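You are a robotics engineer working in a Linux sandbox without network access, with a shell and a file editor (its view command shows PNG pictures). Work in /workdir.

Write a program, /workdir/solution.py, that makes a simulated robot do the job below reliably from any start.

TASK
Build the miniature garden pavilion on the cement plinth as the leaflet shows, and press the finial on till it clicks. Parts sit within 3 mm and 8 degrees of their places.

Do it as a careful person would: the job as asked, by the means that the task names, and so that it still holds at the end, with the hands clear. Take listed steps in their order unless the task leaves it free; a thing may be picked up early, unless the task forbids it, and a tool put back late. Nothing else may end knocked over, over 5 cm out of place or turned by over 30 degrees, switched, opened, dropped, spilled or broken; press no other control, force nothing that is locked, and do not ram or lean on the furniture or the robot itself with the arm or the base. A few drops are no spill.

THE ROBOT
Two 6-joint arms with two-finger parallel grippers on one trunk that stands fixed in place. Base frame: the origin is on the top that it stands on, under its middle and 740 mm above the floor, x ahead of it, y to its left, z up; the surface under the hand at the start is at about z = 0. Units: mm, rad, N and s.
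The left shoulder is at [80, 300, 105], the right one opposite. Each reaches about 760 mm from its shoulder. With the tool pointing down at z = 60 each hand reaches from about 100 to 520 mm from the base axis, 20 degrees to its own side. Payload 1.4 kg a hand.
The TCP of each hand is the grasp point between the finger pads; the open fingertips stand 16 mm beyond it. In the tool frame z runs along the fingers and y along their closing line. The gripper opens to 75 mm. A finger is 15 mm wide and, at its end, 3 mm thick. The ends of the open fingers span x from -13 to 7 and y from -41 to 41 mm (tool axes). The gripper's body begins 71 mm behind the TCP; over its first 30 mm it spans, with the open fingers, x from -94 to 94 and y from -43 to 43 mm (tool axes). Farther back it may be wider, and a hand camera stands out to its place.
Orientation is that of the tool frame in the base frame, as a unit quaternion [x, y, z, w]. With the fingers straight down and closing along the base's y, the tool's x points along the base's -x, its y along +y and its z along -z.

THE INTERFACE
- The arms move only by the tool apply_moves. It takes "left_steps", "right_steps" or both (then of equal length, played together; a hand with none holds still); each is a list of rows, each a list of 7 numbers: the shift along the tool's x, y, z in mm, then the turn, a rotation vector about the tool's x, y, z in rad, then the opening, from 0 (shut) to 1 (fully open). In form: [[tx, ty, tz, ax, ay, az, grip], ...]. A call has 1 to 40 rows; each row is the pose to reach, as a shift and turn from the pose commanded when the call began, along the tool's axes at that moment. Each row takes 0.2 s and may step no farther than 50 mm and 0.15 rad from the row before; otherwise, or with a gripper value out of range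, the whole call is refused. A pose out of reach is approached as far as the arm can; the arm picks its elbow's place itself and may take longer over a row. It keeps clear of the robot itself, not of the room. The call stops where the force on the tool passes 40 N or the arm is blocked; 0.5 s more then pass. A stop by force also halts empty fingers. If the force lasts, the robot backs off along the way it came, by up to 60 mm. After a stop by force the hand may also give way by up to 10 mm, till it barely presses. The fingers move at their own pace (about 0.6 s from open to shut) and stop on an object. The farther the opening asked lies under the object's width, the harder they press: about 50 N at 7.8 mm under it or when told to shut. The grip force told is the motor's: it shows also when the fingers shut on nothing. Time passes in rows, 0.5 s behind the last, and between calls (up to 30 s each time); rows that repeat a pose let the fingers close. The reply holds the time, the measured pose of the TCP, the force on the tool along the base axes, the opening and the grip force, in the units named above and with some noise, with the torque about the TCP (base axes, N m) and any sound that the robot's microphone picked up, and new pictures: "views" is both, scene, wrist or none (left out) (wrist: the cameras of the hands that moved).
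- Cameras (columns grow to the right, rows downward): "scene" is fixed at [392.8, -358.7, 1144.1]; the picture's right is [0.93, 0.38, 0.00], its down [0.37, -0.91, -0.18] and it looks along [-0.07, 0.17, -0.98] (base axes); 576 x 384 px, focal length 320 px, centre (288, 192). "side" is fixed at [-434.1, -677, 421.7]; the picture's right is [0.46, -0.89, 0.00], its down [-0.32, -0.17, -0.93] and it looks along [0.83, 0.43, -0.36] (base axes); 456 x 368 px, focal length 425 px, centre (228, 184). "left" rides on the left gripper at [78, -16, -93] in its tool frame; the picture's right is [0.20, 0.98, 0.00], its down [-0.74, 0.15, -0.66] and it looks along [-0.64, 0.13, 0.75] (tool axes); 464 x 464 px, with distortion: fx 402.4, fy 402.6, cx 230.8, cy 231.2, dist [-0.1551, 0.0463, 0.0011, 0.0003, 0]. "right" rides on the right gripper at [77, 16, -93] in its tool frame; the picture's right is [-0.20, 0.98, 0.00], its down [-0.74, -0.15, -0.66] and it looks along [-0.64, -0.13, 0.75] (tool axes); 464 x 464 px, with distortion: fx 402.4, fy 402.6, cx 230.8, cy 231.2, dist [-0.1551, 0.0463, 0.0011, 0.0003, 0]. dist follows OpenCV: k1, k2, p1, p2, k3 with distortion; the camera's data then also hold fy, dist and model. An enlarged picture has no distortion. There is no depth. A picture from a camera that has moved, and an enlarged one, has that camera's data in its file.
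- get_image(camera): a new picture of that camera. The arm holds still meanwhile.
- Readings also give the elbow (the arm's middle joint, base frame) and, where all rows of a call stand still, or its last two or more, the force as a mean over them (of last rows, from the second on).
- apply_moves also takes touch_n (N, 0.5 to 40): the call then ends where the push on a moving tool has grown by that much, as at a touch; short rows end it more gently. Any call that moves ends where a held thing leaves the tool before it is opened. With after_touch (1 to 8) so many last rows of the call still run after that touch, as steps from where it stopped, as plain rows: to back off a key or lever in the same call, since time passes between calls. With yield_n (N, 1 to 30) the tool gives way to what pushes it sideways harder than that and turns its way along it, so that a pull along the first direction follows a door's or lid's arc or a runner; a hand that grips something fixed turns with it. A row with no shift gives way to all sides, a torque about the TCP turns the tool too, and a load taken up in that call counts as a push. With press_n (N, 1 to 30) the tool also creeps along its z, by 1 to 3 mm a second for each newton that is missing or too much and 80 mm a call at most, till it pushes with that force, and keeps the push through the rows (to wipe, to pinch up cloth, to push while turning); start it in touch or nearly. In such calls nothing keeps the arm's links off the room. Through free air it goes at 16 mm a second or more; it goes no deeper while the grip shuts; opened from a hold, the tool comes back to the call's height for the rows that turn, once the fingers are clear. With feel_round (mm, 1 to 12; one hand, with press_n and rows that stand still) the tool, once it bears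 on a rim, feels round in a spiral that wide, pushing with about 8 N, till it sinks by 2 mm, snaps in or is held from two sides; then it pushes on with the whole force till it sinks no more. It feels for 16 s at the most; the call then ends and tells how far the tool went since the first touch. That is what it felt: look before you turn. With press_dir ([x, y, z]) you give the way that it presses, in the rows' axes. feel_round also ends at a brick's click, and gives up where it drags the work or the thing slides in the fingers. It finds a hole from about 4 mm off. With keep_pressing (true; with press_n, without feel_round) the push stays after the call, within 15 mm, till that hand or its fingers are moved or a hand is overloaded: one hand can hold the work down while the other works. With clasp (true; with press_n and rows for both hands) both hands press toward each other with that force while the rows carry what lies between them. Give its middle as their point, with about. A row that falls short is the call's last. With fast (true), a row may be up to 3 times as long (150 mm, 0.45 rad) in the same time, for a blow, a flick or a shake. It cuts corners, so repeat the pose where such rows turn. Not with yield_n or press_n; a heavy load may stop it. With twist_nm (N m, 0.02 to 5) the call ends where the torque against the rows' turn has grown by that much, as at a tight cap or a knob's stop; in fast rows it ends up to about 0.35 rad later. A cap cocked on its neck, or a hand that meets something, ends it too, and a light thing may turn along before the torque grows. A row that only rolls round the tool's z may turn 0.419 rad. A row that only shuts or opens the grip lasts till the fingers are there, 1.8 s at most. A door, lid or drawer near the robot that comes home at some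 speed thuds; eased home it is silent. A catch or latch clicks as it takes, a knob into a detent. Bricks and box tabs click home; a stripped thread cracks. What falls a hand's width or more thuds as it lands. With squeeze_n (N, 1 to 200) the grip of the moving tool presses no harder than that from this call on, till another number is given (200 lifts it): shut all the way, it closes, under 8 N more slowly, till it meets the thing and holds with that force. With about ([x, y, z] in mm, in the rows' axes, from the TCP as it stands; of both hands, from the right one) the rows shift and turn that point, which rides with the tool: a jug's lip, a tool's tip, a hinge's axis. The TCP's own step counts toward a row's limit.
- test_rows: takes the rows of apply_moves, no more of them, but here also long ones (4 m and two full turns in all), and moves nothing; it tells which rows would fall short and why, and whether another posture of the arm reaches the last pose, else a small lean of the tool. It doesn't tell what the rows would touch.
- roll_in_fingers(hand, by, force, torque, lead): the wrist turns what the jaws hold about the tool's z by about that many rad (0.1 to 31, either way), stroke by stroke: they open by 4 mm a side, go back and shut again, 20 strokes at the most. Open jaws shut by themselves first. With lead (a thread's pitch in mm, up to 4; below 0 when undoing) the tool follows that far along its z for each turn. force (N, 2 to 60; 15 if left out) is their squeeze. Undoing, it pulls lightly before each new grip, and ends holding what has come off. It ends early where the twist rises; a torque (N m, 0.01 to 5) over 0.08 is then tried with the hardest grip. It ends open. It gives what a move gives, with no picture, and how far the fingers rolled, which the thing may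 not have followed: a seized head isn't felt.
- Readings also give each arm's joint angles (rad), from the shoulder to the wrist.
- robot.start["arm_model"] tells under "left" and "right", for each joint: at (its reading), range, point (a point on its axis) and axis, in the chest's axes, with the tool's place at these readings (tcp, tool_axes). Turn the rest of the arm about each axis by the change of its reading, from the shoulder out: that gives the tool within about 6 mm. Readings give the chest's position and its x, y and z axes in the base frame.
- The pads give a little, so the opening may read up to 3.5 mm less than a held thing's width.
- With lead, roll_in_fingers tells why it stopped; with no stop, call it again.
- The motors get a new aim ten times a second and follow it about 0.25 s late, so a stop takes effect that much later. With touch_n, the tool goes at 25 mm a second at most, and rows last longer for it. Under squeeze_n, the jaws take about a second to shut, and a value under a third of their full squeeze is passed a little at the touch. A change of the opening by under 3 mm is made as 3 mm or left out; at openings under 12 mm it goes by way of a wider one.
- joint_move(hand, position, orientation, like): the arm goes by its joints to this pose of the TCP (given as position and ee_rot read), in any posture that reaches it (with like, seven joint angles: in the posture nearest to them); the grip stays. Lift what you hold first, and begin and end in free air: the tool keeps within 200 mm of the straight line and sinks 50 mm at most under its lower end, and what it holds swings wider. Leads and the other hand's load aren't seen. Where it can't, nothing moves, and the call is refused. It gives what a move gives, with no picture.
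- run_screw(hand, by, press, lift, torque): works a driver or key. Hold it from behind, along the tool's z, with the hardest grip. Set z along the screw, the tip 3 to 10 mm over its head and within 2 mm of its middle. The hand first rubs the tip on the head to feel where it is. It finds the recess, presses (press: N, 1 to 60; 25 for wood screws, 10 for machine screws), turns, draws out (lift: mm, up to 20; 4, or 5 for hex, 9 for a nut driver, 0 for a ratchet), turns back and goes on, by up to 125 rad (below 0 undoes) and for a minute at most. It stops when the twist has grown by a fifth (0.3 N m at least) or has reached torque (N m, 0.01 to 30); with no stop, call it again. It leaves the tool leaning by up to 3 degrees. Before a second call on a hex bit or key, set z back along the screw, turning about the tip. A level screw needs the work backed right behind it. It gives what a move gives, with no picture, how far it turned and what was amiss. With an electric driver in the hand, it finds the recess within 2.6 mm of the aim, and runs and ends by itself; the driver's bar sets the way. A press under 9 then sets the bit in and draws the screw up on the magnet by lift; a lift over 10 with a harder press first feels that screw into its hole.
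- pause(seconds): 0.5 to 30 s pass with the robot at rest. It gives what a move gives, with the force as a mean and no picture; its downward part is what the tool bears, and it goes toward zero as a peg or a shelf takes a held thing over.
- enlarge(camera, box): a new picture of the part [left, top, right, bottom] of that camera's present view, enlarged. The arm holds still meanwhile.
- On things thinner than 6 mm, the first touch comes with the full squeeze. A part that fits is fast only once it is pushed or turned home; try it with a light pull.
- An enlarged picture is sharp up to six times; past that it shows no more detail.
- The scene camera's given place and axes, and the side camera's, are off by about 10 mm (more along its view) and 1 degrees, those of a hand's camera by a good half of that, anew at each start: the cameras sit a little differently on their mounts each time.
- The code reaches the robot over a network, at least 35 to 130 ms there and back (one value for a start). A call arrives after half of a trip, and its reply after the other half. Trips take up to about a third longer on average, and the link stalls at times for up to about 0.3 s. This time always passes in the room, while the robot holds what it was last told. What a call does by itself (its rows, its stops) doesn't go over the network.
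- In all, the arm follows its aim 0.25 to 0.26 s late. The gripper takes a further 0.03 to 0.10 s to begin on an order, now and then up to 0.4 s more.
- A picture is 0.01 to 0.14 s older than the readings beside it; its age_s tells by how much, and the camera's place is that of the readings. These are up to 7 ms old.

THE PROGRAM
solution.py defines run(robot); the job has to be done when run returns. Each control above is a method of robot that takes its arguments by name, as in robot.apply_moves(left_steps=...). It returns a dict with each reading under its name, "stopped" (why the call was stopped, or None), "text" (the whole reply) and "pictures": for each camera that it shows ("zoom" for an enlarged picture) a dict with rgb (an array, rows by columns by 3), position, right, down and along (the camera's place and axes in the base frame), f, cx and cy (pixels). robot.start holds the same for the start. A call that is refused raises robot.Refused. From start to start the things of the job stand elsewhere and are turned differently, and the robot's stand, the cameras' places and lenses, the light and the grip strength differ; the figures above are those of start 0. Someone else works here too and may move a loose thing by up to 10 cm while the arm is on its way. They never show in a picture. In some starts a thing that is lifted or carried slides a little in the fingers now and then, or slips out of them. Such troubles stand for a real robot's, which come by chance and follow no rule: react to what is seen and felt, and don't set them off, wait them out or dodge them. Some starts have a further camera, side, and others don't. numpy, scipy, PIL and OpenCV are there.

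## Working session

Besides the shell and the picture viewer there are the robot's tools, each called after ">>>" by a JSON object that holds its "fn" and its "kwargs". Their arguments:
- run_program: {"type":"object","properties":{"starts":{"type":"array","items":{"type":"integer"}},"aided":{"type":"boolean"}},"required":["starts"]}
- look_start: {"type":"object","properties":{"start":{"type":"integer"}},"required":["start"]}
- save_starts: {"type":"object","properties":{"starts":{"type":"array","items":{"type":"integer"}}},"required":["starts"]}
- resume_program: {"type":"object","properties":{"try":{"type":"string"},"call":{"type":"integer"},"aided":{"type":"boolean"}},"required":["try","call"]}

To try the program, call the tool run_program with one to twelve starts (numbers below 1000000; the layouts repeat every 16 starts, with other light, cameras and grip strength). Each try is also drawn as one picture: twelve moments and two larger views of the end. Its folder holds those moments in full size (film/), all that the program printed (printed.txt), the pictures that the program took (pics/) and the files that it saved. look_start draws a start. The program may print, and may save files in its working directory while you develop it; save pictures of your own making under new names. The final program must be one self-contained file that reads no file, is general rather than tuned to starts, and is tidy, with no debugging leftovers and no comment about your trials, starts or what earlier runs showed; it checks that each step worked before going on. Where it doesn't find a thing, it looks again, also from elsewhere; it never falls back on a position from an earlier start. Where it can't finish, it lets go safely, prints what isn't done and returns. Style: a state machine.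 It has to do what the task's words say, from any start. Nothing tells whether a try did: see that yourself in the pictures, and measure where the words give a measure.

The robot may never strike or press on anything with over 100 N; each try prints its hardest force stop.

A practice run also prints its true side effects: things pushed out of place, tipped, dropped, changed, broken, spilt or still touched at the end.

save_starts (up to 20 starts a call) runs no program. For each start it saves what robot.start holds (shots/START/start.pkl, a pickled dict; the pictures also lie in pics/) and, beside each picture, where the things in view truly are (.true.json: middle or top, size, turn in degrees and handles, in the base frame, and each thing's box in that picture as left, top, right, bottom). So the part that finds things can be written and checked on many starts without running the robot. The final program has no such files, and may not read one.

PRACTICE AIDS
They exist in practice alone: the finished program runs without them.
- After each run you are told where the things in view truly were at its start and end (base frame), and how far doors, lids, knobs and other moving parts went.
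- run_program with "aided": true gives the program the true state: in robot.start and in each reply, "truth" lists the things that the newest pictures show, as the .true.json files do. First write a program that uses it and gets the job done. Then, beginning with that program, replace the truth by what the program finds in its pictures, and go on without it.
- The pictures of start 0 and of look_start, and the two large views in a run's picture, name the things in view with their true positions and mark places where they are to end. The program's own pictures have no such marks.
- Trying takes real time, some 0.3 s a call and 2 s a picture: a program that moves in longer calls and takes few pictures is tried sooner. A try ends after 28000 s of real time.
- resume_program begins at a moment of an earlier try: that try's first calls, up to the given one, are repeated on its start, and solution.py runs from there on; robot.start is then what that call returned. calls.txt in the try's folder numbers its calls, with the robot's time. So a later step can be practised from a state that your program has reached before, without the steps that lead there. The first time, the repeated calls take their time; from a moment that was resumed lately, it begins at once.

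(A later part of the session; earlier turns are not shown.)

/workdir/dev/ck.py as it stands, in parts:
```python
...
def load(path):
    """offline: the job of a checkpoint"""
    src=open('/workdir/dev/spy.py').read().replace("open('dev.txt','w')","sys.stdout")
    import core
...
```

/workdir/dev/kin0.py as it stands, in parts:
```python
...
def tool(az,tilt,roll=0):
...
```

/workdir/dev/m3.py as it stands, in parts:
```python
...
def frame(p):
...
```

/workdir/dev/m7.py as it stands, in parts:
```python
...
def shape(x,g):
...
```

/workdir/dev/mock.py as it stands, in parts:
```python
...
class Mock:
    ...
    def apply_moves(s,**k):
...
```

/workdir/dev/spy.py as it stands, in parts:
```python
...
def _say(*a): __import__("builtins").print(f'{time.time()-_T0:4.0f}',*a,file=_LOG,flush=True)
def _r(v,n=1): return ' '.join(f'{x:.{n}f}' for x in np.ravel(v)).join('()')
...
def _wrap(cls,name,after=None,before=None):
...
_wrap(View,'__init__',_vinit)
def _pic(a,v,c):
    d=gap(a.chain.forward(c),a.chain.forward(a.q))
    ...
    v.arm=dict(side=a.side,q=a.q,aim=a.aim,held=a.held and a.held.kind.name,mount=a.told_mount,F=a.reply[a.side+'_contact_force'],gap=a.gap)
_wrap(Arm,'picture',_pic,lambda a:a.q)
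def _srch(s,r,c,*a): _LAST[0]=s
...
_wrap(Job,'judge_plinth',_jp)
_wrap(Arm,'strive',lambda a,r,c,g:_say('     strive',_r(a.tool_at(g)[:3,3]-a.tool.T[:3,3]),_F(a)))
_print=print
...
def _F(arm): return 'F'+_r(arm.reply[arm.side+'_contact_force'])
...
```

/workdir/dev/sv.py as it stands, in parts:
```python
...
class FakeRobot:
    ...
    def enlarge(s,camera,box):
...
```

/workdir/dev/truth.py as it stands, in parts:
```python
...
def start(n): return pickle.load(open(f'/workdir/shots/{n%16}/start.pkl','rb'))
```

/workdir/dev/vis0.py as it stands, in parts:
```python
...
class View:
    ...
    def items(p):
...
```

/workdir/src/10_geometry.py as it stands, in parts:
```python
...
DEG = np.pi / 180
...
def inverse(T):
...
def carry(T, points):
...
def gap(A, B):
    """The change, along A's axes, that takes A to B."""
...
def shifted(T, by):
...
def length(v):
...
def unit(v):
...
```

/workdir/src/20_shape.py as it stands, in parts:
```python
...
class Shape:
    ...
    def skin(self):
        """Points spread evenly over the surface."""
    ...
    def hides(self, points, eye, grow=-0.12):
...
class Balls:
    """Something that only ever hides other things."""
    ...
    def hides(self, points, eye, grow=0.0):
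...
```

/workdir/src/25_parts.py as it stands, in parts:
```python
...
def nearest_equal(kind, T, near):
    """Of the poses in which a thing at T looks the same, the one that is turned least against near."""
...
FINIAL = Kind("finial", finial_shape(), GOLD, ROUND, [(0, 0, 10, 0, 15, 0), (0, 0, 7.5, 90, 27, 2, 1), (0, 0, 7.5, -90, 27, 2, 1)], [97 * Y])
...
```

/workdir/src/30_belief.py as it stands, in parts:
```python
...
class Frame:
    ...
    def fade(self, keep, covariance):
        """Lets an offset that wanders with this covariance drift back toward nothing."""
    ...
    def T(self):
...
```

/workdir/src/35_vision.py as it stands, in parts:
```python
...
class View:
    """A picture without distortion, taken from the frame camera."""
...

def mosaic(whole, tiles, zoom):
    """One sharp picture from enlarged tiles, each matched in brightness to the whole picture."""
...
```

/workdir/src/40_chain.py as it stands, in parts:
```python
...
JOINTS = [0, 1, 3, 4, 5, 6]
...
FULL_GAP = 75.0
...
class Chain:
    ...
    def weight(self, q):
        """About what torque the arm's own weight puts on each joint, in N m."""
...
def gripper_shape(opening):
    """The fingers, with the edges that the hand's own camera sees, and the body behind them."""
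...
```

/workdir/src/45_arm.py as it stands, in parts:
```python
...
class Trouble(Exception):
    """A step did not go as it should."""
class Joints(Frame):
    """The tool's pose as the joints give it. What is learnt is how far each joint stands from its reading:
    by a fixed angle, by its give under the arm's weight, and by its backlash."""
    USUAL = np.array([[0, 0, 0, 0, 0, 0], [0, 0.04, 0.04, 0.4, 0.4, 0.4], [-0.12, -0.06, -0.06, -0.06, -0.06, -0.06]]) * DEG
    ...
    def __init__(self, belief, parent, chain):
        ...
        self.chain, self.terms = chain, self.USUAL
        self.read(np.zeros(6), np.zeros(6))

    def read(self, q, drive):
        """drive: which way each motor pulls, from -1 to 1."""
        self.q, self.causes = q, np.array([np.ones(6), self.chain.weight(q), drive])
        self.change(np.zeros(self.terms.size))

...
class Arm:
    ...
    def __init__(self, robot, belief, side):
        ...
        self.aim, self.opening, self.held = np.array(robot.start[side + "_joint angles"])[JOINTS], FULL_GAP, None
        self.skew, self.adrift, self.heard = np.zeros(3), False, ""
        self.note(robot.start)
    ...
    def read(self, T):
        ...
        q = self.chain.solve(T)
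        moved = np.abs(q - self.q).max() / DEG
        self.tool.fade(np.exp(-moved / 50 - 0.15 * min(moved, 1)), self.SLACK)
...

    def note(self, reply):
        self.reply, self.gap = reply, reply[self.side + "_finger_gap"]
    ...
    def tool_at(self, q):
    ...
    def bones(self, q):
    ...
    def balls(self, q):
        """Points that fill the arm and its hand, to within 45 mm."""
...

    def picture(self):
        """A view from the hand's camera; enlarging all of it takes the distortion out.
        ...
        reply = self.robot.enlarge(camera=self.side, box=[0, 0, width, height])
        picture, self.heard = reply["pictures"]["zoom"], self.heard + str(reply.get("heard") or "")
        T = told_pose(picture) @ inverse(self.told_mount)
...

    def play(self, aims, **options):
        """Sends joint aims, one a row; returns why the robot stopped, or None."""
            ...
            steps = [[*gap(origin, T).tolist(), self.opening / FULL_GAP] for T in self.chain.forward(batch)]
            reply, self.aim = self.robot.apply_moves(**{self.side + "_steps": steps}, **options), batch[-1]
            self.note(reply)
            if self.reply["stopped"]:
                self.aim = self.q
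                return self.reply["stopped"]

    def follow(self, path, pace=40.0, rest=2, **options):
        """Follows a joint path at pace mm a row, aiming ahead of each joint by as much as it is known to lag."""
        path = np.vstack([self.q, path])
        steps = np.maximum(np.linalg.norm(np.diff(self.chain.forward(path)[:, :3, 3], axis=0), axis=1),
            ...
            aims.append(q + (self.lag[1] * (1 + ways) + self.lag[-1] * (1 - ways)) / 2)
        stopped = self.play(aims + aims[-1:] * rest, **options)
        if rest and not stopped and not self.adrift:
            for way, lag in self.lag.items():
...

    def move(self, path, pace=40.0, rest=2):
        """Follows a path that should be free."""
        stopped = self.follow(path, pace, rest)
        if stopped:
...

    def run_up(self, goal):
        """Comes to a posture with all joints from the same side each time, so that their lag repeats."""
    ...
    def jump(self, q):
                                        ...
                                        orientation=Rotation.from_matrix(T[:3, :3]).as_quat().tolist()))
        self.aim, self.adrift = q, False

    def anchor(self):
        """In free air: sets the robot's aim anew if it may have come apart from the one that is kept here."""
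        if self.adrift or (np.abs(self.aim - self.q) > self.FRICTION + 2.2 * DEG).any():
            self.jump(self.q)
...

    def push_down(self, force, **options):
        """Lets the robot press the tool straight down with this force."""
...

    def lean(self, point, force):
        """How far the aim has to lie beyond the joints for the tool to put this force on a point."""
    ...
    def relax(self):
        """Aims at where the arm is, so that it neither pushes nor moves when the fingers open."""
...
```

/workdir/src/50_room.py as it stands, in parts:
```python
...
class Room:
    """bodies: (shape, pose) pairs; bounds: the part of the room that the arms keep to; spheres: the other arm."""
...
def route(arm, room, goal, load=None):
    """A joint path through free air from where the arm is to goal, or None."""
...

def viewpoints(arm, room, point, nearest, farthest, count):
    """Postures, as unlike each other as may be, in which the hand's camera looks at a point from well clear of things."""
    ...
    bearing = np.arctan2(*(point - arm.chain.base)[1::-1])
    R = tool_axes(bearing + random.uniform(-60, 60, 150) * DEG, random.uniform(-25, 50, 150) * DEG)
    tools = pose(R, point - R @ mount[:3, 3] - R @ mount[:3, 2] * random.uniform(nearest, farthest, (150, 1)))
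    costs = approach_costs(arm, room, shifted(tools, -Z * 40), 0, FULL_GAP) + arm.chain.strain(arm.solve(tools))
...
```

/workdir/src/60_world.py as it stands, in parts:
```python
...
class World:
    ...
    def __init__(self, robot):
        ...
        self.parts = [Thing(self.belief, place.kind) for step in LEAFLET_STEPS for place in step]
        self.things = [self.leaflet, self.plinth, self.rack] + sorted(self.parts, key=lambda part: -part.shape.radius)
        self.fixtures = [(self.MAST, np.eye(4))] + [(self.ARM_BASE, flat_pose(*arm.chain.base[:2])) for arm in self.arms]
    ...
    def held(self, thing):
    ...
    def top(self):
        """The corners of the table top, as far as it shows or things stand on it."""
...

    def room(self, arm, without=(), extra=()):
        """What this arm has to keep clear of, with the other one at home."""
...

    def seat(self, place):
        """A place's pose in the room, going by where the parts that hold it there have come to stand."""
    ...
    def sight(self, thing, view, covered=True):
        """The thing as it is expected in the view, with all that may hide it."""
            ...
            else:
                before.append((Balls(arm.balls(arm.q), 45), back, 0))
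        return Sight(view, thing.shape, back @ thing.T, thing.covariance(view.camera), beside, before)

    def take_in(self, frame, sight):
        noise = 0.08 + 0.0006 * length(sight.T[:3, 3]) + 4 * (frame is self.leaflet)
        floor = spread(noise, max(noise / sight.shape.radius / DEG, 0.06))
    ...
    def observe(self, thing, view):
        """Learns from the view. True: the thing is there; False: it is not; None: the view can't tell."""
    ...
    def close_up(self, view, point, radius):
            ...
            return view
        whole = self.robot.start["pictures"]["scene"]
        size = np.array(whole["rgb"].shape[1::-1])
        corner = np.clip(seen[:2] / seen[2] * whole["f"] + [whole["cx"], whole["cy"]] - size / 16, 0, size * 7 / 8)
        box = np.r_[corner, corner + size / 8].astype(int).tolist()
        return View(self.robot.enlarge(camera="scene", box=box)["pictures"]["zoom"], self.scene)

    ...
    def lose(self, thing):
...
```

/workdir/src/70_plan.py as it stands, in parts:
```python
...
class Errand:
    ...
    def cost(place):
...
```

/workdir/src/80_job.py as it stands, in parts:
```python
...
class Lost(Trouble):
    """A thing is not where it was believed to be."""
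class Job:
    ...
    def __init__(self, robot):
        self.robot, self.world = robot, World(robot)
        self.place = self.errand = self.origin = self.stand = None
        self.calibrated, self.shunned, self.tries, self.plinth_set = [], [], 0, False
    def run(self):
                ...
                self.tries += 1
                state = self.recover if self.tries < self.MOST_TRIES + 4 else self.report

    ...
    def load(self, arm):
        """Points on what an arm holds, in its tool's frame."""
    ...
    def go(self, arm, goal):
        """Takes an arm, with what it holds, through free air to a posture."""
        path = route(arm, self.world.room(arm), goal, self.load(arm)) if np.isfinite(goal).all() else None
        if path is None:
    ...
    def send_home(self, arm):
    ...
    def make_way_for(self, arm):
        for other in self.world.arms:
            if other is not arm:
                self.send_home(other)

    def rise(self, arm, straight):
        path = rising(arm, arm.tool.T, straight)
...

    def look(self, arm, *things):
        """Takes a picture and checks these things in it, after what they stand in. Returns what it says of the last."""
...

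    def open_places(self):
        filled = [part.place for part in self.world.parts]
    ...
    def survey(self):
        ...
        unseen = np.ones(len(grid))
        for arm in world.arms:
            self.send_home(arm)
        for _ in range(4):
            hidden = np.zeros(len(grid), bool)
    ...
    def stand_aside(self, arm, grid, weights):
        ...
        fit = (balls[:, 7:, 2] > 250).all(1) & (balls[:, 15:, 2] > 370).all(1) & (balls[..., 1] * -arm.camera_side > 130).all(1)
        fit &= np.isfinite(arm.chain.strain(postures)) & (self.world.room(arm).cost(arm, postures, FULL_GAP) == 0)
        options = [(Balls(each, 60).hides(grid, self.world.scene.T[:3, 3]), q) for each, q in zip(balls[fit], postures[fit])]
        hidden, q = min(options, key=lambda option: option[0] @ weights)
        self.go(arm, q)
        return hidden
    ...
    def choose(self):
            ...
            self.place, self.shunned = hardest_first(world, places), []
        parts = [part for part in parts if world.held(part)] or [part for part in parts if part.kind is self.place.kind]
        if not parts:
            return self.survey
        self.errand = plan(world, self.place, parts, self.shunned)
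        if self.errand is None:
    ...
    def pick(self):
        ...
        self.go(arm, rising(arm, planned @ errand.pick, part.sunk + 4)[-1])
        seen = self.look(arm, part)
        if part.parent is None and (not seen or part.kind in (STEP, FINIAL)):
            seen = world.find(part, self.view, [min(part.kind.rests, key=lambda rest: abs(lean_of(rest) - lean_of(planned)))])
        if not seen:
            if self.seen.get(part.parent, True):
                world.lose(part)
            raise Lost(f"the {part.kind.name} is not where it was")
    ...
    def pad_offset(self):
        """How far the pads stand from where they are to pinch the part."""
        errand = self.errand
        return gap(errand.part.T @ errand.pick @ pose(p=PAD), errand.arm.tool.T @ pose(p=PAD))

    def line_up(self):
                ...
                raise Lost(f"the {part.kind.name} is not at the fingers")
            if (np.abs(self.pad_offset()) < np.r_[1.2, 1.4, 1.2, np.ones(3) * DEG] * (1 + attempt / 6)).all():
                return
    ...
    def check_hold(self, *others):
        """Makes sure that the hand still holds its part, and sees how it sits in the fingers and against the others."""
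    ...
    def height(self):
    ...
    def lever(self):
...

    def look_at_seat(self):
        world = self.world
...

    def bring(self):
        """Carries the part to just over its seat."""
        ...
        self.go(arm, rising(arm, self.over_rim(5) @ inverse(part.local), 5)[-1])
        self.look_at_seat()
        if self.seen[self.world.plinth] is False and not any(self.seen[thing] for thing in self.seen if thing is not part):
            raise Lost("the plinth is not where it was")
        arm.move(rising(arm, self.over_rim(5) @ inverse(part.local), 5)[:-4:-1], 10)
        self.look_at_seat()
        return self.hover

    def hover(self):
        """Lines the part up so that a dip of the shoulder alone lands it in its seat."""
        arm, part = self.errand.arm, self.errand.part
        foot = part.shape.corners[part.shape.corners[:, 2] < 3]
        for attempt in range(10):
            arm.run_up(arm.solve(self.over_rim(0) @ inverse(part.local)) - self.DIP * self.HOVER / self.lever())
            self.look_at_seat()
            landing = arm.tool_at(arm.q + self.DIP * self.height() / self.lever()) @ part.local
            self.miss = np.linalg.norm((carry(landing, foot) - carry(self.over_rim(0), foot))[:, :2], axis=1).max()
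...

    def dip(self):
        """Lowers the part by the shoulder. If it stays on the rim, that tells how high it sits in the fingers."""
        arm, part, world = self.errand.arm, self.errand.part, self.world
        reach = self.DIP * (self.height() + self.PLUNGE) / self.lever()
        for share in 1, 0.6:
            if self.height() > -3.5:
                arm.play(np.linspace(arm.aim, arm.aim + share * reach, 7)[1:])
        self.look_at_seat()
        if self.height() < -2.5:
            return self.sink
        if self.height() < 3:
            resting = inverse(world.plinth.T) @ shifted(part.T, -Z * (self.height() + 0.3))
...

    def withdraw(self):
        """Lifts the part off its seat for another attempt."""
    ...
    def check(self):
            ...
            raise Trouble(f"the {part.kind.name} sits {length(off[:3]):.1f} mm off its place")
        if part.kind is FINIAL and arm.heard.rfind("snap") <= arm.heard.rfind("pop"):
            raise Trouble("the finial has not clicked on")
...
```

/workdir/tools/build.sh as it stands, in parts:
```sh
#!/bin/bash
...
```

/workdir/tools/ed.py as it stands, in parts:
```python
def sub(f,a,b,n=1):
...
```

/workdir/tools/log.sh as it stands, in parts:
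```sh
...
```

View /workdir/view/m.png

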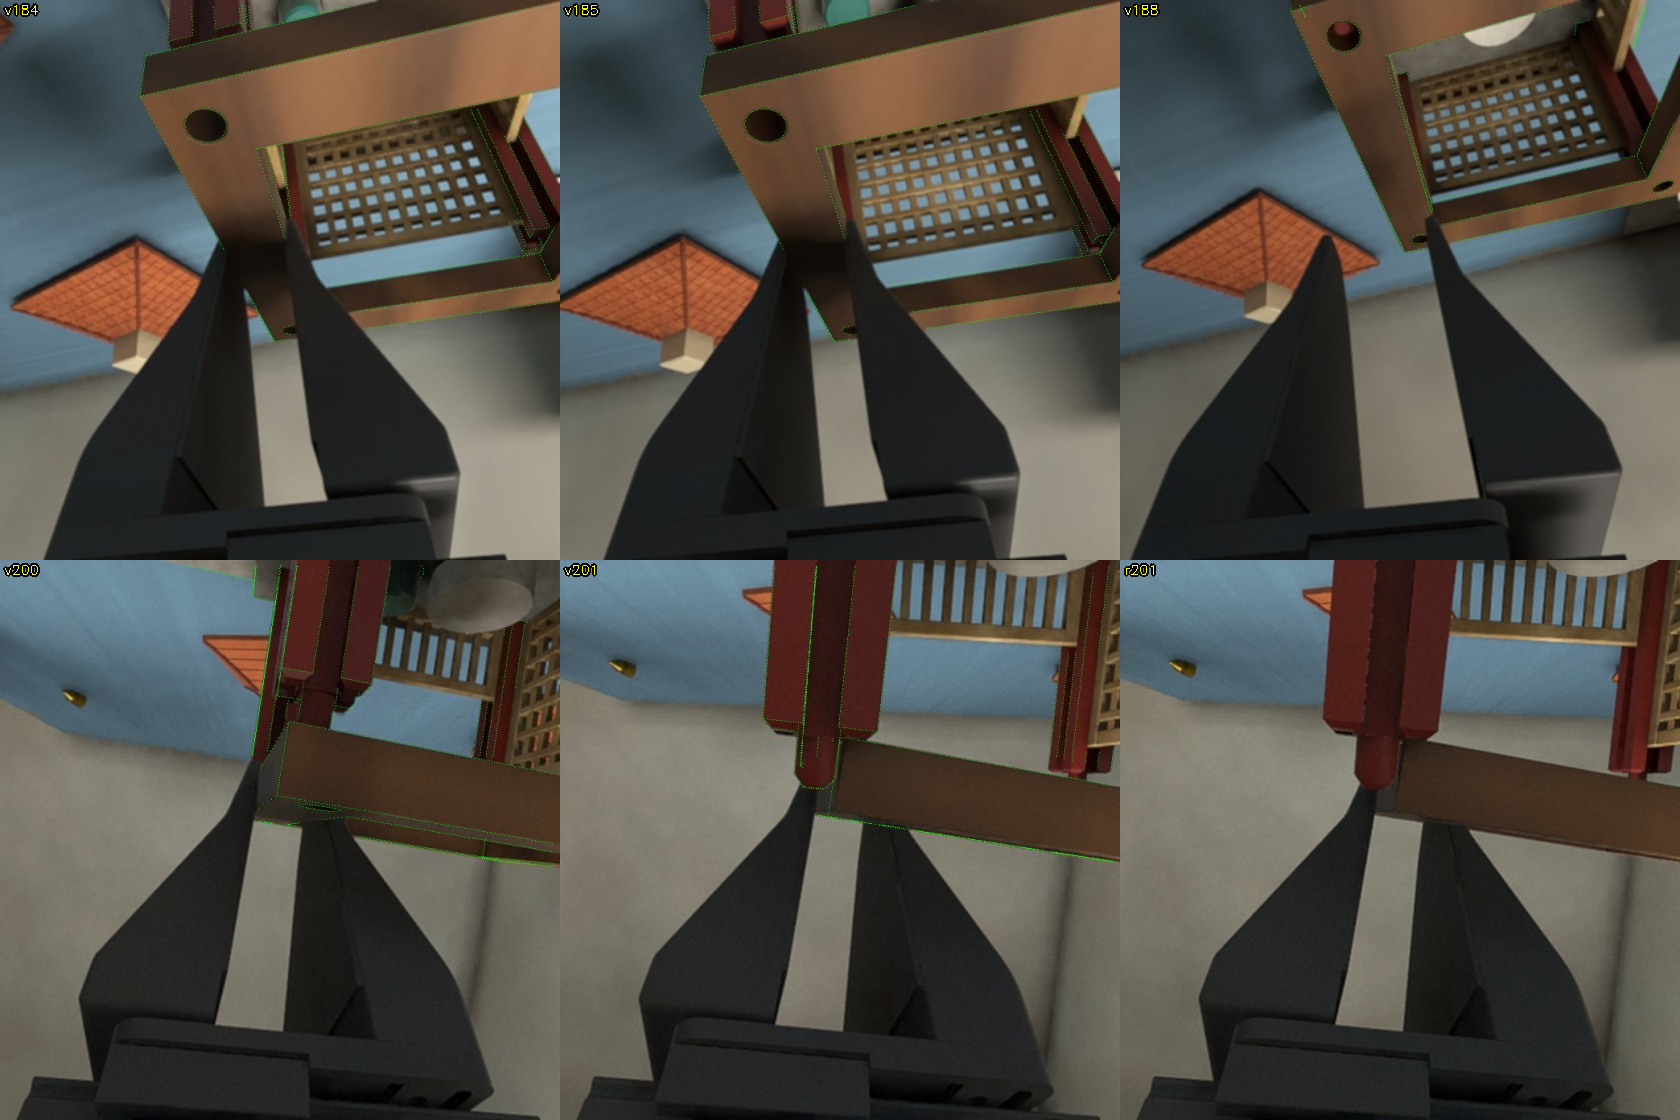

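```bash
cd /workdir && PYTHONPATH=tools python3 - <<'EOF'
from ed import *
sub('35','def mosaic(','''def box_around(whole, seen, radius):
    """The part of a camera's picture that shows a ball, whose middle is given in the camera's frame."""
    size = np.array(whole["rgb"].shape[1::-1])
    part = size * np.clip(2 * radius * whole["f"] / seen[2] / size.min(), 1 / 8, 1)
    corner = np.clip(seen[:2] / seen[2] * whole["f"] + [whole["cx"], whole["cy"]] - part / 2, 0, size - part)
    return np.r_[corner, corner + part].astype(int).tolist()


def mosaic(''')
# arm
between('45','    def picture(self):','        picture, self.heard','''    def picture(self, point=None, radius=np.inf):
        """A view from the hand's camera, of a ball or of all that it sees; enlarging takes the distortion out.
        The camera's place tells the tool's pose best, and skew keeps the other readings in line with it."""
        seen = Z if point is None else carry(inverse(self.camera.T), point)
        reply = self.robot.enlarge(camera=self.side, box=box_around(self.robot.start["pictures"][self.side], seen, radius))
''')
sub('45','''    by a fixed angle, by its give under the arm's weight, and by its backlash."""''','''    by a fixed angle, by its give under load, and by its backlash."""''')
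sub('45','''        self.read(np.zeros(6), np.zeros(6))

    def read(self, q, drive):
        """drive: which way each motor pulls, from -1 to 1."""
        self.q, self.causes = q, np.array([np.ones(6), self.chain.weight(q), drive])
''','''        self.read(*np.zeros((3, 6)))

    def read(self, q, drive, push):
        """drive: which way each motor pulls, from -1 to 1; push: its torque beyond weight and friction, in N m."""
        self.q, self.push, self.causes = q, push, np.array([np.ones(6), self.chain.weight(q) - push, drive])
''')
between('45','''        moved = np.abs(q - self.q).max() / DEG''','    def note','''        lag = self.aim - q
        push = np.sign(lag) * np.maximum(np.abs(lag) - 1.4 * self.FRICTION, 0) * self.STIFFNESS / 1000
        moved = np.abs(q - self.q).max() / DEG + 10 * np.abs(push - self.joints.push).max()
        self.tool.fade(np.exp(-moved / 50 - 0.15 * min(moved, 1)), self.SLACK)
        self.joints.read(q, np.clip(lag / self.FRICTION, -1, 1), push)

''')
between('45','    def push_down','    def lean','')
sub('45','self.skew, self.adrift, self.heard = np.zeros(3), False, ""','self.skew, self.heard = np.zeros(3), ""')
sub('45','if rest and not stopped and not self.adrift:','if rest and not stopped:')
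sub('45','self.aim, self.adrift = q, False','self.aim = q')
sub('45','if self.adrift or (np.abs','if (np.abs')
sub('45','''            self.note(reply)
            if self.reply["stopped"]:
                self.aim = self.q
                return self.reply["stopped"]''','''            self.note(reply)
            if reply["stopped"]:
                self.aim = self.q
                self.note(dict(reply, heard=None))
                return reply["stopped"]''')
# room
sub('50','''def viewpoints(arm, room, point, nearest, farthest, count):''','''def viewpoints(arm, room, point, nearest, farthest, count, least_tilt=-25):''')
sub('50','random.uniform(-60, 60, 150) * DEG, random.uniform(-25, 50, 150) * DEG)','random.uniform(-60, 60, 300) * DEG, random.uniform(least_tilt, 42, 300) * DEG)')
sub('50','random.uniform(nearest, farthest, (150, 1))','random.uniform(nearest, farthest, (300, 1))')
# world
between('60','    def room(self','    def seat','''    def other(self, arm):
        return next(each for each in self.arms if each is not arm)

    def room(self, arm, without=(), extra=(), now=False):
        """What this arm has to keep clear of, with the other one where it now is, or at home."""
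        bodies = [(thing.shape, thing.T) for thing in self.things if thing.known and not self.held(thing) and thing not in without]
        other, ((_, right), (far, left)) = self.other(arm), self.top()
        spheres = other.balls(other.q if now else other.HOME)
        if now and other.held:
            spheres = np.vstack([spheres, carry(other.held.T, other.held.shape.skin[:15])])
        return Room(self.fixtures + bodies + list(extra), [(-380, right - 60), (far, left + 150)], spheres)

    def side_view(self, arm, things):
        """A posture in which the other hand's camera sees these things well, and from another side than this arm's."""
        idle, point = self.other(arm), things[-1].middle
        covers = [(thing.shape, thing.T) for thing in self.things if thing.known] + arm.covers()

        def merit(q):
            eye = (idle.tool_at(q) @ idle.camera.local)[:3, 3]
            shown = 0
            for thing in things:
                points = carry(thing.T, thing.shape.skin[::3])
                hidden = [shape.hides(carry(inverse(T), points), carry(inverse(T), eye)) for shape, T in covers]
                shown += np.sqrt(1 - np.any(hidden, 0).mean()) * (1 if thing is things[-1] else 1 / (len(things) - 1))
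            return 6 * shown - length(eye - point) / 300 - (unit(eye - point) @ unit(arm.camera.T[:3, 3] - point)) ** 2

        return max(viewpoints(idle, self.room(idle, now=True), point, 300, 700, 16, 5), key=merit, default=None)

''')
sub('60','''            else:
                before.append((Balls(arm.balls(arm.q), 45), back, 0))
''','''            elif view.camera is self.scene:
                before.append((Balls(arm.balls(arm.q), 45), back, 0))
            elif thing is arm.held:
                beside += [(shape, inverse(thing.T) @ T, 1) for shape, T in arm.covers()]
            else:
                before += [(shape, back @ T, 2) for shape, T in arm.covers()]
''')
sub('45','''    def picture(self''','''    def covers(self):
        """(shape, pose) of the hand and the arm, as they hide things from the other hand's camera."""
        return [(gripper_shape(round(self.gap)), self.tool.T), (Balls(np.vstack([self.bones(self.q), self.camera.T[:3, 3]]), 40), np.eye(4))]

    def picture(self''')
sub('60','noise = 0.08 + 0.0006 * length(sight.T[:3, 3]) + 4','noise = 0.08 + 0.22 * length(sight.T[:3, 3]) / min(sight.view.f, 900) + 4')
between('60','''        whole = self.robot.start["pictures"]["scene"]
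        size =''','''        return View(self.robot.enlarge(camera="scene", box=box)''','''        box = box_around(self.robot.start["pictures"]["scene"], seen, 0)
''')
sub('60','''        self.things = [self''','''        self.things = [self''')
# job
sub('80','route(arm, self.world.room(arm), goal','route(arm, self.world.room(arm, now=True), goal')
sub('80','''        for other in self.world.arms:
            if other is not arm:
                self.send_home(other)
''','''        self.watcher = None
        self.send_home(self.world.other(arm))
''')
sub('80','self.place = self.errand = self.origin = self.stand = None','self.place = self.errand = self.watcher = self.origin = self.stand = None')
between('80','    def look(self, arm','    def open_places','''    def look(self, arm, *things, **ball):
        """Takes a picture and checks these things in it, after what they stand in. Returns what it says of the last."""
        world = self.world
        self.view = arm.picture(**ball)
        supports = [support for support in (world.rack, world.plinth) if any(thing.parent is support for thing in things)]
        self.seen = {thing: world.observe(thing, self.view) for thing in dict.fromkeys(supports + list(things))}
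        return self.seen[things[-1]]

''')
sub('80','''(self.world.room(arm).cost(arm, postures, FULL_GAP) == 0)''','''(self.world.room(arm, now=True).cost(arm, postures, FULL_GAP, self.load(arm)) == 0)''')
sub('80','''        hidden, q = min(options, key=lambda option: option[0] @ weights)
''','''        hidden, q = min(options, key=lambda option: option[0] @ weights, default=(weights < 0, arm.HOME))
''')
between('80','    def look_at_seat','    def bring','''    def seat_things(self):
        """The plinth, the parts that make the errand's seat, and its part."""
        world, errand = self.world, self.errand
        return [world.plinth, *(part for part in world.parts if part.place and part.kind is errand.place.on), errand.part]

    def watch(self):
        """Looks at the part and its seat with the other hand's camera; returns what it says of the part."""
        place = self.errand.place
        rim = carry(self.world.seat(place), Z * place.depth / 2)
        return self.watcher and self.look(self.watcher, *self.seat_things(), point=rim, radius=place.kind.shape.radius + 55)

    def look_at_seat(self):
        self.watch()
        self.check_hold(*self.seat_things()[:-1])

''')
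sub('80','''        self.look_at_seat()
        return self.hover

    def hover''','''        self.look_at_seat()
        return self.post_watcher

    def post_watcher(self):
        """Brings the other hand's camera to where it sees the part and its seat from the side."""
        world, arm = self.world, self.errand.arm
        idle, posture = world.other(arm), world.side_view(arm, self.seat_things())
        if posture is not None and route(idle, world.room(idle, now=True), posture) is not None:
            self.go(idle, posture)
            if self.look(idle, *(thing for thing in world.things[:0:-1] if thing.known and thing.parent is None and thing.shape.radius > 80)):
                self.watcher = idle
                self.look_at_seat()
        return self.hover

    def hover''')
between('80','    def dip(self):','    def withdraw','''    def dip(self):
        """Lowers the part by the shoulder, and leans on it lightly if it stays on the rim."""
        arm, part, world = self.errand.arm, self.errand.part, self.world
        arm.play(np.linspace(arm.aim, arm.aim + self.DIP * (self.height() + self.PLUNGE) / self.lever(), 7)[1:])
        for _ in range(3):
            if self.height() > -3.5:
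                arm.play([arm.aim + arm.lean(part.middle, -2.5 * Z)] * 3)
        self.look_at_seat()
        return self.sink if self.height() < -2.5 else self.withdraw

''')
sub('80','''        errand = self.errand
        column = shifted(errand.part.T''','''        errand = self.errand
        errand.arm.relax()
        column = shifted(errand.part.T''')
between('80','        seen = self.look(arm, part)\n        for q in [] if','        if part.kind is FINIAL and arm.heard','''        seen, postures = bool(self.watch()), viewpoints(arm, world.room(arm, now=True), part.middle, 220, 320, 3)
        while True:
            seen |= bool(self.look(arm, *self.seat_things()))
            off = gap(nearest_equal(part.kind, place.T, part.local), part.local)
            sits = length(off[:3]) < 2.8 and length(off[3:5]) < 4 * DEG
            if seen and sits or not postures:
                break
            self.go(arm, postures.pop())
        if not seen:
            world.lose(part)
            raise Lost(f"the {part.kind.name} is not to be seen in its place")
        if not sits:
            raise Trouble(f"the {part.kind.name} sits {length(off[:3]):.1f} mm off its place")
''')
sub('80','''            if self.seen.get(part.parent, True):
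''','''            if self.seen.get(part.parent) is not False:
''')
sub('80','''        parts = [part for part in parts if world.held(part)] or [part for part in parts if part.kind is self.place.kind]
        if not parts:
            return self.survey
''','''        parts = [part for part in parts if part.kind is self.place.kind]
        parts = [part for part in parts if world.held(part)] or [part for part in parts if part.parent is world.plinth] or parts
        if not parts:
            return self.survey
''')
sub('80','''        for arm in world.arms:
            self.send_home(arm)
        for _ in range(4):''','''        self.fold_away()
        for _ in range(4):''')
sub('80','''        for arm in world.arms:
            self.send_home(arm)
        return self.report''','''        self.fold_away()
        return self.report''')
sub('80','''    def rise(self''','''    def fold_away(self):
        """Sends both arms home, the one that only watched first."""
        for arm in sorted(self.world.arms, key=lambda arm: arm is not self.watcher):
            self.send_home(arm)
        self.watcher = None

    def rise(self''')
sub('80','''                state = self.recover if self.tries < self.MOST_TRIES + 4 else self.report''','''                state = self.recover if self.tries < self.MOST_TRIES + 6 else self.report''')
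sub('dev/spy.py',"def _pic(a,v,c):","def _pic(a,v,c,*x,**k):")
sub('dev/spy.py',"_pic,lambda a:a.q)","_pic,lambda a,*x,**k:a.q)")
sub('dev/spy.py',"_wrap(Arm,'strive'","""_wrap(Job,'post_watcher',lambda s,r,c:_say('  watcher',s.watcher and _r(s.watcher.camera.T[:3,3]-s.errand.part.middle,0),'own',_r(s.errand.arm.camera.T[:3,3]-s.errand.part.middle,0)))
_wrap(Arm,'lean',lambda a,r,c,p,f:_say('     lean',_r(f),'lag',_r((a.aim-a.q)/DEG),'tool',_r(a.tool.T[:3,3]),_F(a)))
_wrap(Arm,'strive'""")
EOF
sed -n '/def sink/,/def press/p' src/80_job.py; tools/build.sh dev/spy.py; ls runs/025_start34/ck* | tail -22 | xargs -n1 basename | tr '\n' ' '
```

```text
    def sink(self):
        """Lowers the part, which its seat now guides."""
        arm, part = self.errand.arm, self.errand.part
        depth = self.errand.place.depth - self.errand.drop
        for beyond in 2, 6:
            heights = np.linspace(self.height(), -depth - beyond, int(abs(self.height() + depth) / 8) + 3)[1:]
            arm.move(arm.solve(np.array([self.over_rim(height) for height in heights]) @ inverse(part.local)), 3, 3)
            self.look_at_seat()
            if self.height() < 2 - depth:
                break
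        if self.height() > -0.6 * depth:
            return self.withdraw
        return self.press if part.kind is FINIAL else self.release

    def press(self):
ck0398_pick.pkl ck0415_bring.pkl ck0433_check.pkl ck0434_choose.pkl ck0434_pick.pkl ck0451_bring.pkl ck0469_check.pkl ck0470_choose.pkl ck0470_pick.pkl ck0487_bring.pkl ck0516_check.pkl ck0517_recover.pkl ck0520_survey.pkl ck0533_choose.pkl ck0533_pick.pkl ck0545_bring.pkl ck0688_recover.pkl ck0691_survey.pkl ck0692_put_away.pkl ck0692_recover.pkl ck0692_report.pkl ck0692_survey.pkl 
```

```bash
cd /workdir && PYTHONPATH=tools python3 - <<'EOF'
from ed import *
between('45','            reply, self.aim = self.robot.apply_moves','    def follow','''            reply = self.robot.apply_moves(**{self.side + "_steps": steps})
            self.aim = np.array(reply[self.side + "_joint angles"])[JOINTS] if reply["stopped"] else batch[-1]
            self.note(reply)
            if reply["stopped"]:
                return reply["stopped"]

''')
sub('45','def play(self, aims, **options):','def play(self, aims):')
between('45','    def follow','        path = np.vstack([self.q, path])','''    def move(self, path, pace=40.0, rest=2):
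        """Follows a joint path at pace mm a row, aiming ahead of each joint by as much as it is known to lag."""
''')
between('45','        stopped = self.play(aims + aims','    def run_up','''        stopped = self.play(aims + aims[-1:] * rest)
        if stopped:
            raise Trouble(f"the {self.side} arm was stopped: {stopped}")
        for way, lag in self.lag.items() if rest else ():
            moved = (ways == way) & (run > 0.6 * DEG)
            lag += 0.4 * moved * np.clip(self.aim - self.q - lag, -0.8 * DEG, 0.8 * DEG)

''')
sub('80','''self.look(idle, *(thing for thing in world.things[:0:-1] if thing.known and thing.parent is None and thing.shape.radius > 80)):''','''self.look(idle, world.plinth, point=world.plinth.middle, radius=210):''')
EOF
grep -n "follow(" src/*.py; tools/build.sh dev/spy.py
```

```text
(no output)
```

>>> {"fn": "run_program", "kwargs": {"starts": [34,42]}}

```text
start 34: the program ran to its end; ended at 2480 s after 1787 calls; force stops 0; side effects: hut finial is still touched; picture: runs/026_start34/film.png
truly, at the start (base frame, mm): cement plinth middle [370.0, -185.0, 15.0], turned -95.0 degrees; step block middle [106.0, -116.0, 10.0], turned -173.0 degrees; miniature table middle [214.0, -366.0, 19.0], turned -117.0 degrees; drum stool middle [218.0, -241.0, 13.0], turned 117.0 degrees; drum stool middle [476.0, -627.0, 13.0], turned -148.0 degrees; grooved post middle [259.0, 132.0, 56.0], turned -92.0 degrees; grooved post middle [257.0, 72.0, 56.0], turned -92.0 degrees; grooved post middle [256.0, 12.0, 56.0], turned -92.0 degrees; grooved post middle [254.0, -48.0, 56.0], turned -92.0 degrees; low railing middle [308.0, 96.0, 22.0], turned -92.0 degrees; low railing middle [305.0, -14.0, 22.0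], turned -92.0 degrees; lattice screen middle [348.0, 40.0, 41.0], turned -92.0 degrees; beam frame middle [456.0, 96.0, 6.0], turned 168.0 degrees; large roof middle [592.0, -422.0, 32.0], turned 15.0 degrees; small roof middle [321.0, -388.0, 25.0], turned -162.0 degrees; finial middle [90.0, -554.0, 7.0], turned 118.0 degrees
truly, at the end (base frame, mm): cement plinth middle [370.0, -185.0, 15.0], turned -95.0 degrees; step block middle [298.0, -178.0, 17.0], turned -94.0 degrees; miniature table middle [389.0, -186.0, 37.0], turned -115.0 degrees; drum stool middle [368.0, -214.0, 31.0], turned 74.0 degrees; drum stool middle [374.0, -156.0, 31.0], turned -78.0 degrees; grooved post middle [431.0, -241.0, 68.0], turned 175.0 degrees; grooved post middle [340.0, -132.0, 68.0], turned 175.0 degrees; grooved post middle [440.0, -141.0, 68.0], turned 175.0 degrees; grooved post middle [331.0, -232.0, 68.0], turned 175.0 degrees; low railing middle [381.0, -236.0, 46.0], turned 175.0 degrees; low railing middle [390.0, -137.0, 46.0], turned 174.0 degrees; lattice screen middle [435.0, -191.0, 65.0], turned -95.0 degrees; beam frame middle [386.0, -187.0, 116.0], turned 175.0 degrees; large roof middle [387.0, -187.0, 146.0], turned -5.0 degrees; small roof middle [270.0, 296.0, 516.0], turned -66.0 degrees; finial middle [246.0, 296.0, 533.0], turned -135.0 degrees
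pick: the step block is not where it was
The step block is in its place.
The drum stool is in its place.
The drum stool is in its place.
The miniature table is in its place.
The grooved post is in its place.
The grooved post is in its place.
The grooved post is in its place.
The grooved post is in its place.
The lattice screen is in its place.
The low railing is in its place.
The low railing is in its place.
The beam frame is in its place.
The large roof is in its place.
The small roof is in its place.
check: the finial has not clicked on
withdraw: the finial does not go into its place
withdraw: the finial does not go into its place
check: the finial sits 3.7 mm off its place
reach: the fingers do not come to the finial
withdraw: the finial does not go into its place
withdraw: the finial does not go into its place
Not put in place: finial

start 42: the program ran to its end; ended at 150 s after 77 calls; force stops 0; side effects: none; picture: runs/026_start42/film.png
truly, at the start (base frame, mm): cement plinth middle [495.0, 204.0, 15.0], turned 179.0 degrees; step block middle [286.0, 204.0, 10.0], turned -126.0 degrees; miniature table middle [368.0, 269.0, 19.0], turned 80.0 degrees; drum stool middle [210.0, 125.0, 13.0], turned -75.0 degrees; grooved post middle [165.0, 543.0, 56.0], turned -97.0 degrees; grooved post middle [158.0, 483.0, 56.0], turned -97.0 degrees; grooved post middle [151.0, 424.0, 56.0], turned -97.0 degrees; grooved post middle [144.0, 364.0, 56.0], turned -97.0 degrees; low railing middle [211.0, 502.0, 22.0], turned -97.0 degrees; low railing middle [198.0, 393.0, 22.0], turned -97.0 degrees; lattice screen middle [246.0, 443.0, 41.0], turned -97.0 degrees; beam frame middle [369.0, 429.0, 6.0], turned -17.0 degrees; large roof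 middle [466.0, -31.0, 32.0], turned 32.0 degrees; small roof middle [122.0, 142.0, 25.0], turned -148.0 degrees; finial middle [310.0, 75.0, 7.0], turned -40.0 degrees; parts holder middle [199.0, 448.0, 9.0], turned -97.0 degrees
truly, at the end (base frame, mm): cement plinth middle [495.0, 204.0, 15.0], turned 179.0 degrees; step block middle [497.0, 275.0, 20.0], turned 179.0 degrees; miniature table middle [368.0, 269.0, 19.0], turned 80.0 degrees; drum stool middle [210.0, 125.0, 13.0], turned -75.0 degrees; grooved post middle [165.0, 543.0, 56.0], turned -97.0 degrees; grooved post middle [158.0, 483.0, 56.0], turned -97.0 degrees; grooved post middle [151.0, 424.0, 56.0], turned -97.0 degrees; grooved post middle [144.0, 364.0, 56.0], turned -97.0 degrees; low railing middle [211.0, 502.0, 22.0], turned -97.0 degrees; low railing middle [198.0, 393.0, 22.0], turned -97.0 degrees; lattice screen middle [246.0, 443.0, 41.0], turned -97.0 degrees; beam frame middle [369.0, 429.0, 6.0], turned -17.0 degrees; large roof middle [466.0, -31.0, 32.0], turned 32.0 degrees; small roof middle [122.0, 142.0, 25.0], turned -148.0 degrees; finial middle [310.0, 75.0, 7.0], turned -40.0 degrees; leaflet middle [644.0, 530.0, 133.0], turned -90.0 degrees
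hover: the left arm was stopped: stopped in row 7 (left hand): the held thing left the tool; the commanded pose is now the measured one
survey: there is no free way for the right arm
survey: there is no free way for the right arm
survey: there is no free way for the right arm
survey: there is no free way for the right arm
survey: there is no free way for the right arm
survey: there is no free way for the right arm
survey: there is no free way for the right arm
survey: there is no free way for the right arm
survey: there is no free way for the right arm
survey: there is no free way for the right arm
survey: there is no free way for the right arm
put_away: there is no free way for the right arm
put_away: there is no free way for the right arm
put_away: there is no free way for the right arm
put_away: there is no free way for the right arm
put_away: there is no free way for the right arm
put_away: there is no free way for the right arm
Not put in place: step block, drum stool, drum stool, miniature table, grooved post, grooved post, grooved post, grooved post, lattice screen, low railing, low railing, beam frame, large roof, small roof, finial
```

```bash
cd /workdir && tools/log.sh 026_start34 "errand beam" 140 | head -90
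```

```text
 721 errand beam frame right tilt 20 hold (0.0 -50.5 9.5) cost 7.8 drop 0 place (0.0 0.0 110.0)
 734 around (0.6 -1.7 0.8 0.4 0.4 0.0) runups 3
 735 grip 0 16.1
 748 watcher (9 329 77) own (-111 -19 69)
 757 v325 grooved post None m0.47 n19 (0.07 0.80)
 774 hover ->dip call=756 (-0.3 -0.1 2.6 -0.0 -0.3 0.0) F(0.4 -0.6 0.2) runups 6 miss 0.1
 777 dip ->sink call=759 (-0.3 0.1 -5.5 -0.6 0.8 0.1) F(-0.5 -0.2 1.7) 
 782 sink ->release call=762 (0.7 1.1 -8.2 0.3 -0.3 -0.1) F(2.4 0.9 1.9) 
 787 >> The beam frame is in its place.
 787 checked (-0.6 0.1 0.6 -0.1 0.1 0.2) at (379.7 -193.2 116.4)
 787 errand large roof right tilt 30 hold (0.0 0.0 50.0) cost 7.4 drop 0 place (0.0 0.0 114.0)
 795 around (-0.7 0.6 -0.4 -0.1 -0.1 -0.0) runups 1
 796 grip 0 29.7
 808 watcher (-115 388 118) own (-115 30 68)
 821 hover ->dip call=813 (0.2 0.3 3.1 0.4 -0.6 0.1) F(0.1 0.0 -1.3) runups 5 miss 0.7
 823 dip ->sink call=816 (1.1 1.2 -4.1 -0.4 0.4 0.3) F(-0.3 -0.3 0.2) 
 826 v362 beam frame None m-0.00 n0 (0.00 0.00)
 827 v363 beam frame None m0.35 n51 (0.08 0.00)
 827 sink ->release call=819 (0.2 0.3 -12.9 -0.4 0.3 0.2) F(2.5 1.3 1.1) 
 831 v365 beam frame None m0.24 n27 (0.00 0.00)
 831 >> The large roof is in its place.
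 831 checked (-0.2 -0.0 1.4 -0.1 -0.0 -0.1) at (379.6 -193.7 147.1)
 831 errand small roof right tilt 30 hold (0.0 0.0 35.0) cost 7.2 drop 0 place (0.0 0.0 171.5)
 841 around (-0.6 0.9 0.3 -0.2 -0.0 0.1) runups 2
 842 grip 0 14.3
 856 watcher (-60 309 44) own (-116 -29 57)
 858 v377 plinth None m0.60 n52 (0.07 0.00)
 861 v379 plinth None m0.64 n50 (0.07 0.00)
 868 v383 plinth None m0.60 n54 (0.08 0.00)
 868 hover ->dip call=869 (-1.0 -1.1 2.6 0.2 -0.5 0.0) F(-1.0 -0.7 1.5) runups 4 miss 1.0
 870 v385 plinth None m0.61 n53 (0.08 0.00)
 871 dip ->sink call=872 (-0.1 -0.5 -4.8 -0.4 0.7 0.0) F(0.5 -0.5 1.0) 
 873 v387 plinth None m0.63 n56 (0.08 0.00)
 874 sink ->release call=875 (0.3 -0.0 -6.9 -0.0 -0.2 0.1) F(2.6 0.4 3.8) 
 877 v389 plinth None m0.61 n55 (0.08 0.00)
 878 >> The small roof is in its place.
 878 checked (0.2 0.1 0.5 -0.0 -0.3 -0.2) at (379.7 -193.9 196.1)
 882 errand finial right tilt -60 hold (0.0 0.0 10.0) cost 15.2 drop 0 place (0.0 0.0 211.5)
 887 find finial True (79.0 -559.2 6.8) yaw 117 lean 97
 898 around (-1.3 -0.8 -1.1 0.2 -0.3 0.3) runups 4
 899 grip 0 13.6
 916 watcher (-107 392 67) own (-49 4 112)
 926 hover ->dip call=927 (-0.0 0.5 2.1 -0.3 -0.4 0.2) F(0.2 -0.2 0.9) runups 3 miss 0.3
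 927 lean (-0.0 -0.0 -2.5) lag (0.3 0.5 0.6 0.4 0.4 -0.1) tool (371.8 -187.1 232.1) F(-0.1 -1.6 -0.1)
 930 dip ->sink call=931 (0.0 0.4 -6.5 2.2 0.3 0.2) F(-0.9 -0.4 0.8) 
 938 sink ->press call=937 (-0.4 0.2 -7.0 -0.8 1.1 -0.2) F(-1.2 -0.4 3.4) 
 938 [press] t=1372 call=937
 939 lean (-0.0 -0.0 -3.0) lag (-0.0 -0.2 0.1 -0.4 -0.0 -0.1) tool (373.1 -185.8 227.6) F(-0.5 -1.1 0.2)
 941 lean (-0.0 -0.0 -6.0) lag (-0.0 0.4 0.6 -0.1 -1.9 -0.0) tool (373.2 -185.8 228.1) F(0.6 0.4 1.9)
 943 lean (-0.0 -0.0 -9.0) lag (-0.1 0.9 1.1 0.3 -3.6 0.1) tool (373.2 -185.1 227.8) F(-0.3 -0.9 3.7)
 944 lean (-0.0 -0.0 -12.0) lag (-0.1 1.5 1.6 0.6 -5.1 0.4) tool (373.5 -185.5 227.3) F(-2.2 -1.1 5.6)
 946 lean (-0.0 -0.0 -15.0) lag (-0.1 1.9 2.2 0.8 -6.9 0.6) tool (373.9 -185.9 227.5) F(-1.3 0.5 8.9)
 947 lean (-0.0 -0.0 -18.0) lag (-0.1 2.4 2.9 0.9 -8.7 0.5) tool (373.7 -186.0 227.5) F(-0.8 -0.2 10.6)
 948 lean (-0.0 -0.0 -21.0) lag (-0.1 2.7 3.2 1.4 -11.2 0.4) tool (374.5 -186.5 228.1) F(-1.1 0.7 14.3)
 949 lean (-0.0 -0.0 -24.0) lag (-0.1 3.1 3.6 1.8 -13.3 0.4) tool (374.7 -186.9 228.3) F(-2.2 1.2 15.1)
 951 lean (-0.0 -0.0 -27.0) lag (-0.2 3.4 4.1 2.1 -15.4 0.4) tool (374.7 -186.1 228.5) F(-2.5 0.4 17.9)
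 952 lean (-0.0 -0.0 -30.0) lag (-0.2 3.9 4.4 2.4 -17.5 0.5) tool (374.4 -187.0 228.2) F(-1.6 0.2 21.0)
 953 lean (-0.0 -0.0 -33.0) lag (-0.3 4.1 4.8 2.5 -19.4 0.4) tool (374.3 -186.7 226.5) F(-1.1 0.8 21.5)
 955 lean (-0.0 -0.0 -36.0) lag (-0.3 4.2 5.2 2.5 -21.4 0.5) tool (374.9 -186.4 225.0) F(-1.6 0.7 23.3)
 956 lean (-0.0 -0.0 -39.0) lag (-0.4 4.5 6.0 2.3 -23.2 0.5) tool (374.7 -186.5 225.2) F(-2.8 2.0 25.7)
 957 lean (-0.0 -0.0 -42.0) lag (-0.5 5.0 6.6 2.5 -25.0 0.5) tool (374.7 -186.7 225.6) F(-2.2 1.5 29.2)
 958 lean (-0.0 -0.0 -45.0) lag (-0.5 5.6 7.1 2.9 -26.8 0.7) tool (374.6 -187.0 225.7) F(-2.9 1.5 31.7)
 959 lean (-0.0 -0.0 -48.0) lag (-0.6 6.1 7.6 3.4 -28.6 0.8) tool (374.8 -187.2 226.1) F(-2.8 2.5 33.4)
 961 !! apply_moves stopped in row 3 (right hand): the arm was blocked (hand on something outside); the commanded pose is now the measured o
 968 >> check: the finial has not clicked on
 968 [recover] t=1403 call=961
 970 [survey] t=1408 call=964
 981 errand finial right tilt 40 hold (0.0 0.0 10.0) cost 7.1 drop 0 place (0.0 0.0 211.5)
 991 around (0.6 -0.4 0.3 0.3 -0.1 -0.1) runups 2
 992 grip 0 13.6
1003 v430 finial False m0.43 n29 (0.30 0.06)
1004 watcher (-211 300 93) own (-112 -63 21)
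1007 v432 finial False m0.42 n27 (0.29 0.05)
1010 v434 finial False m0.38 n27 (0.30 0.04)
1014 v436 finial False m0.36 n27 (0.29 0.04)
1015 hover ->dip call=1021 (-1.5 0.7 2.3 -0.2 -0.2 0.1) F(0.2 0.7 1.8) runups 3 miss 0.8
1016 lean (-0.0 -0.0 -2.5) lag (0.3 1.5 0.5 0.9 0.3 -0.4) tool (371.2 -200.1 237.7) F(-2.1 -1.1 2.2)
1018 lean (-0.0 -0.0 -2.5) lag (0.3 2.0 1.1 2.0 0.5 -0.4) tool (371.4 -199.9 237.6) F(-2.5 -0.9 5.2)
1019 lean (-0.0 -0.0 -2.5) lag (0.2 2.5 1.6 3.0 0.8 -0.4) tool (371.7 -199.5 237.3) F(-1.7 -1.4 6.5)
1021 v438 finial False m0.31 n27 (0.29 0.03)
1022 dip ->withdraw call=1027 (-1.6 0.8 -1.0 -0.2 0.0 0.2) F(-2.5 -1.6 9.2) 
1027 v440 finial False m0.34 n28 (0.31 0.03)
1030 v442 finial False m0.35 n27 (0.28 0.07)
1034 v444 finial False m0.32 n27 (0.28 0.05)
1038 v446 finial False m0.40 n25 (0.25 0.09)
1038 hover ->dip call=1044 (-1.0 0.3 2.8 -0.2 -0.3 0.1) F(-1.0 -0.9 1.2) runups 3 miss 0.2
1040 lean (-0.0 -0.0 -2.5) lag (0.4 1.5 0.5 0.8 0.5 -0.2) tool (371.8 -199.9 237.6) F(-1.3 -0.8 2.4)
1041 lean (-0.0 -0.0 -2.5) lag (0.3 2.0 1.0 2.0 0.7 -0.2) tool (372.3 -199.6 237.5) F(-1.3 -1.2 5.0)
1042 lean (-0.0 -0.0 -2.5) lag (0.4 2.5 1.5 3.1 0.9 -0.3) tool (372.5 -199.6 237.3) F(-1.8 -1.5 7.3)
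1044 v448 finial False m0.33 n27 (0.29 0.03)
```

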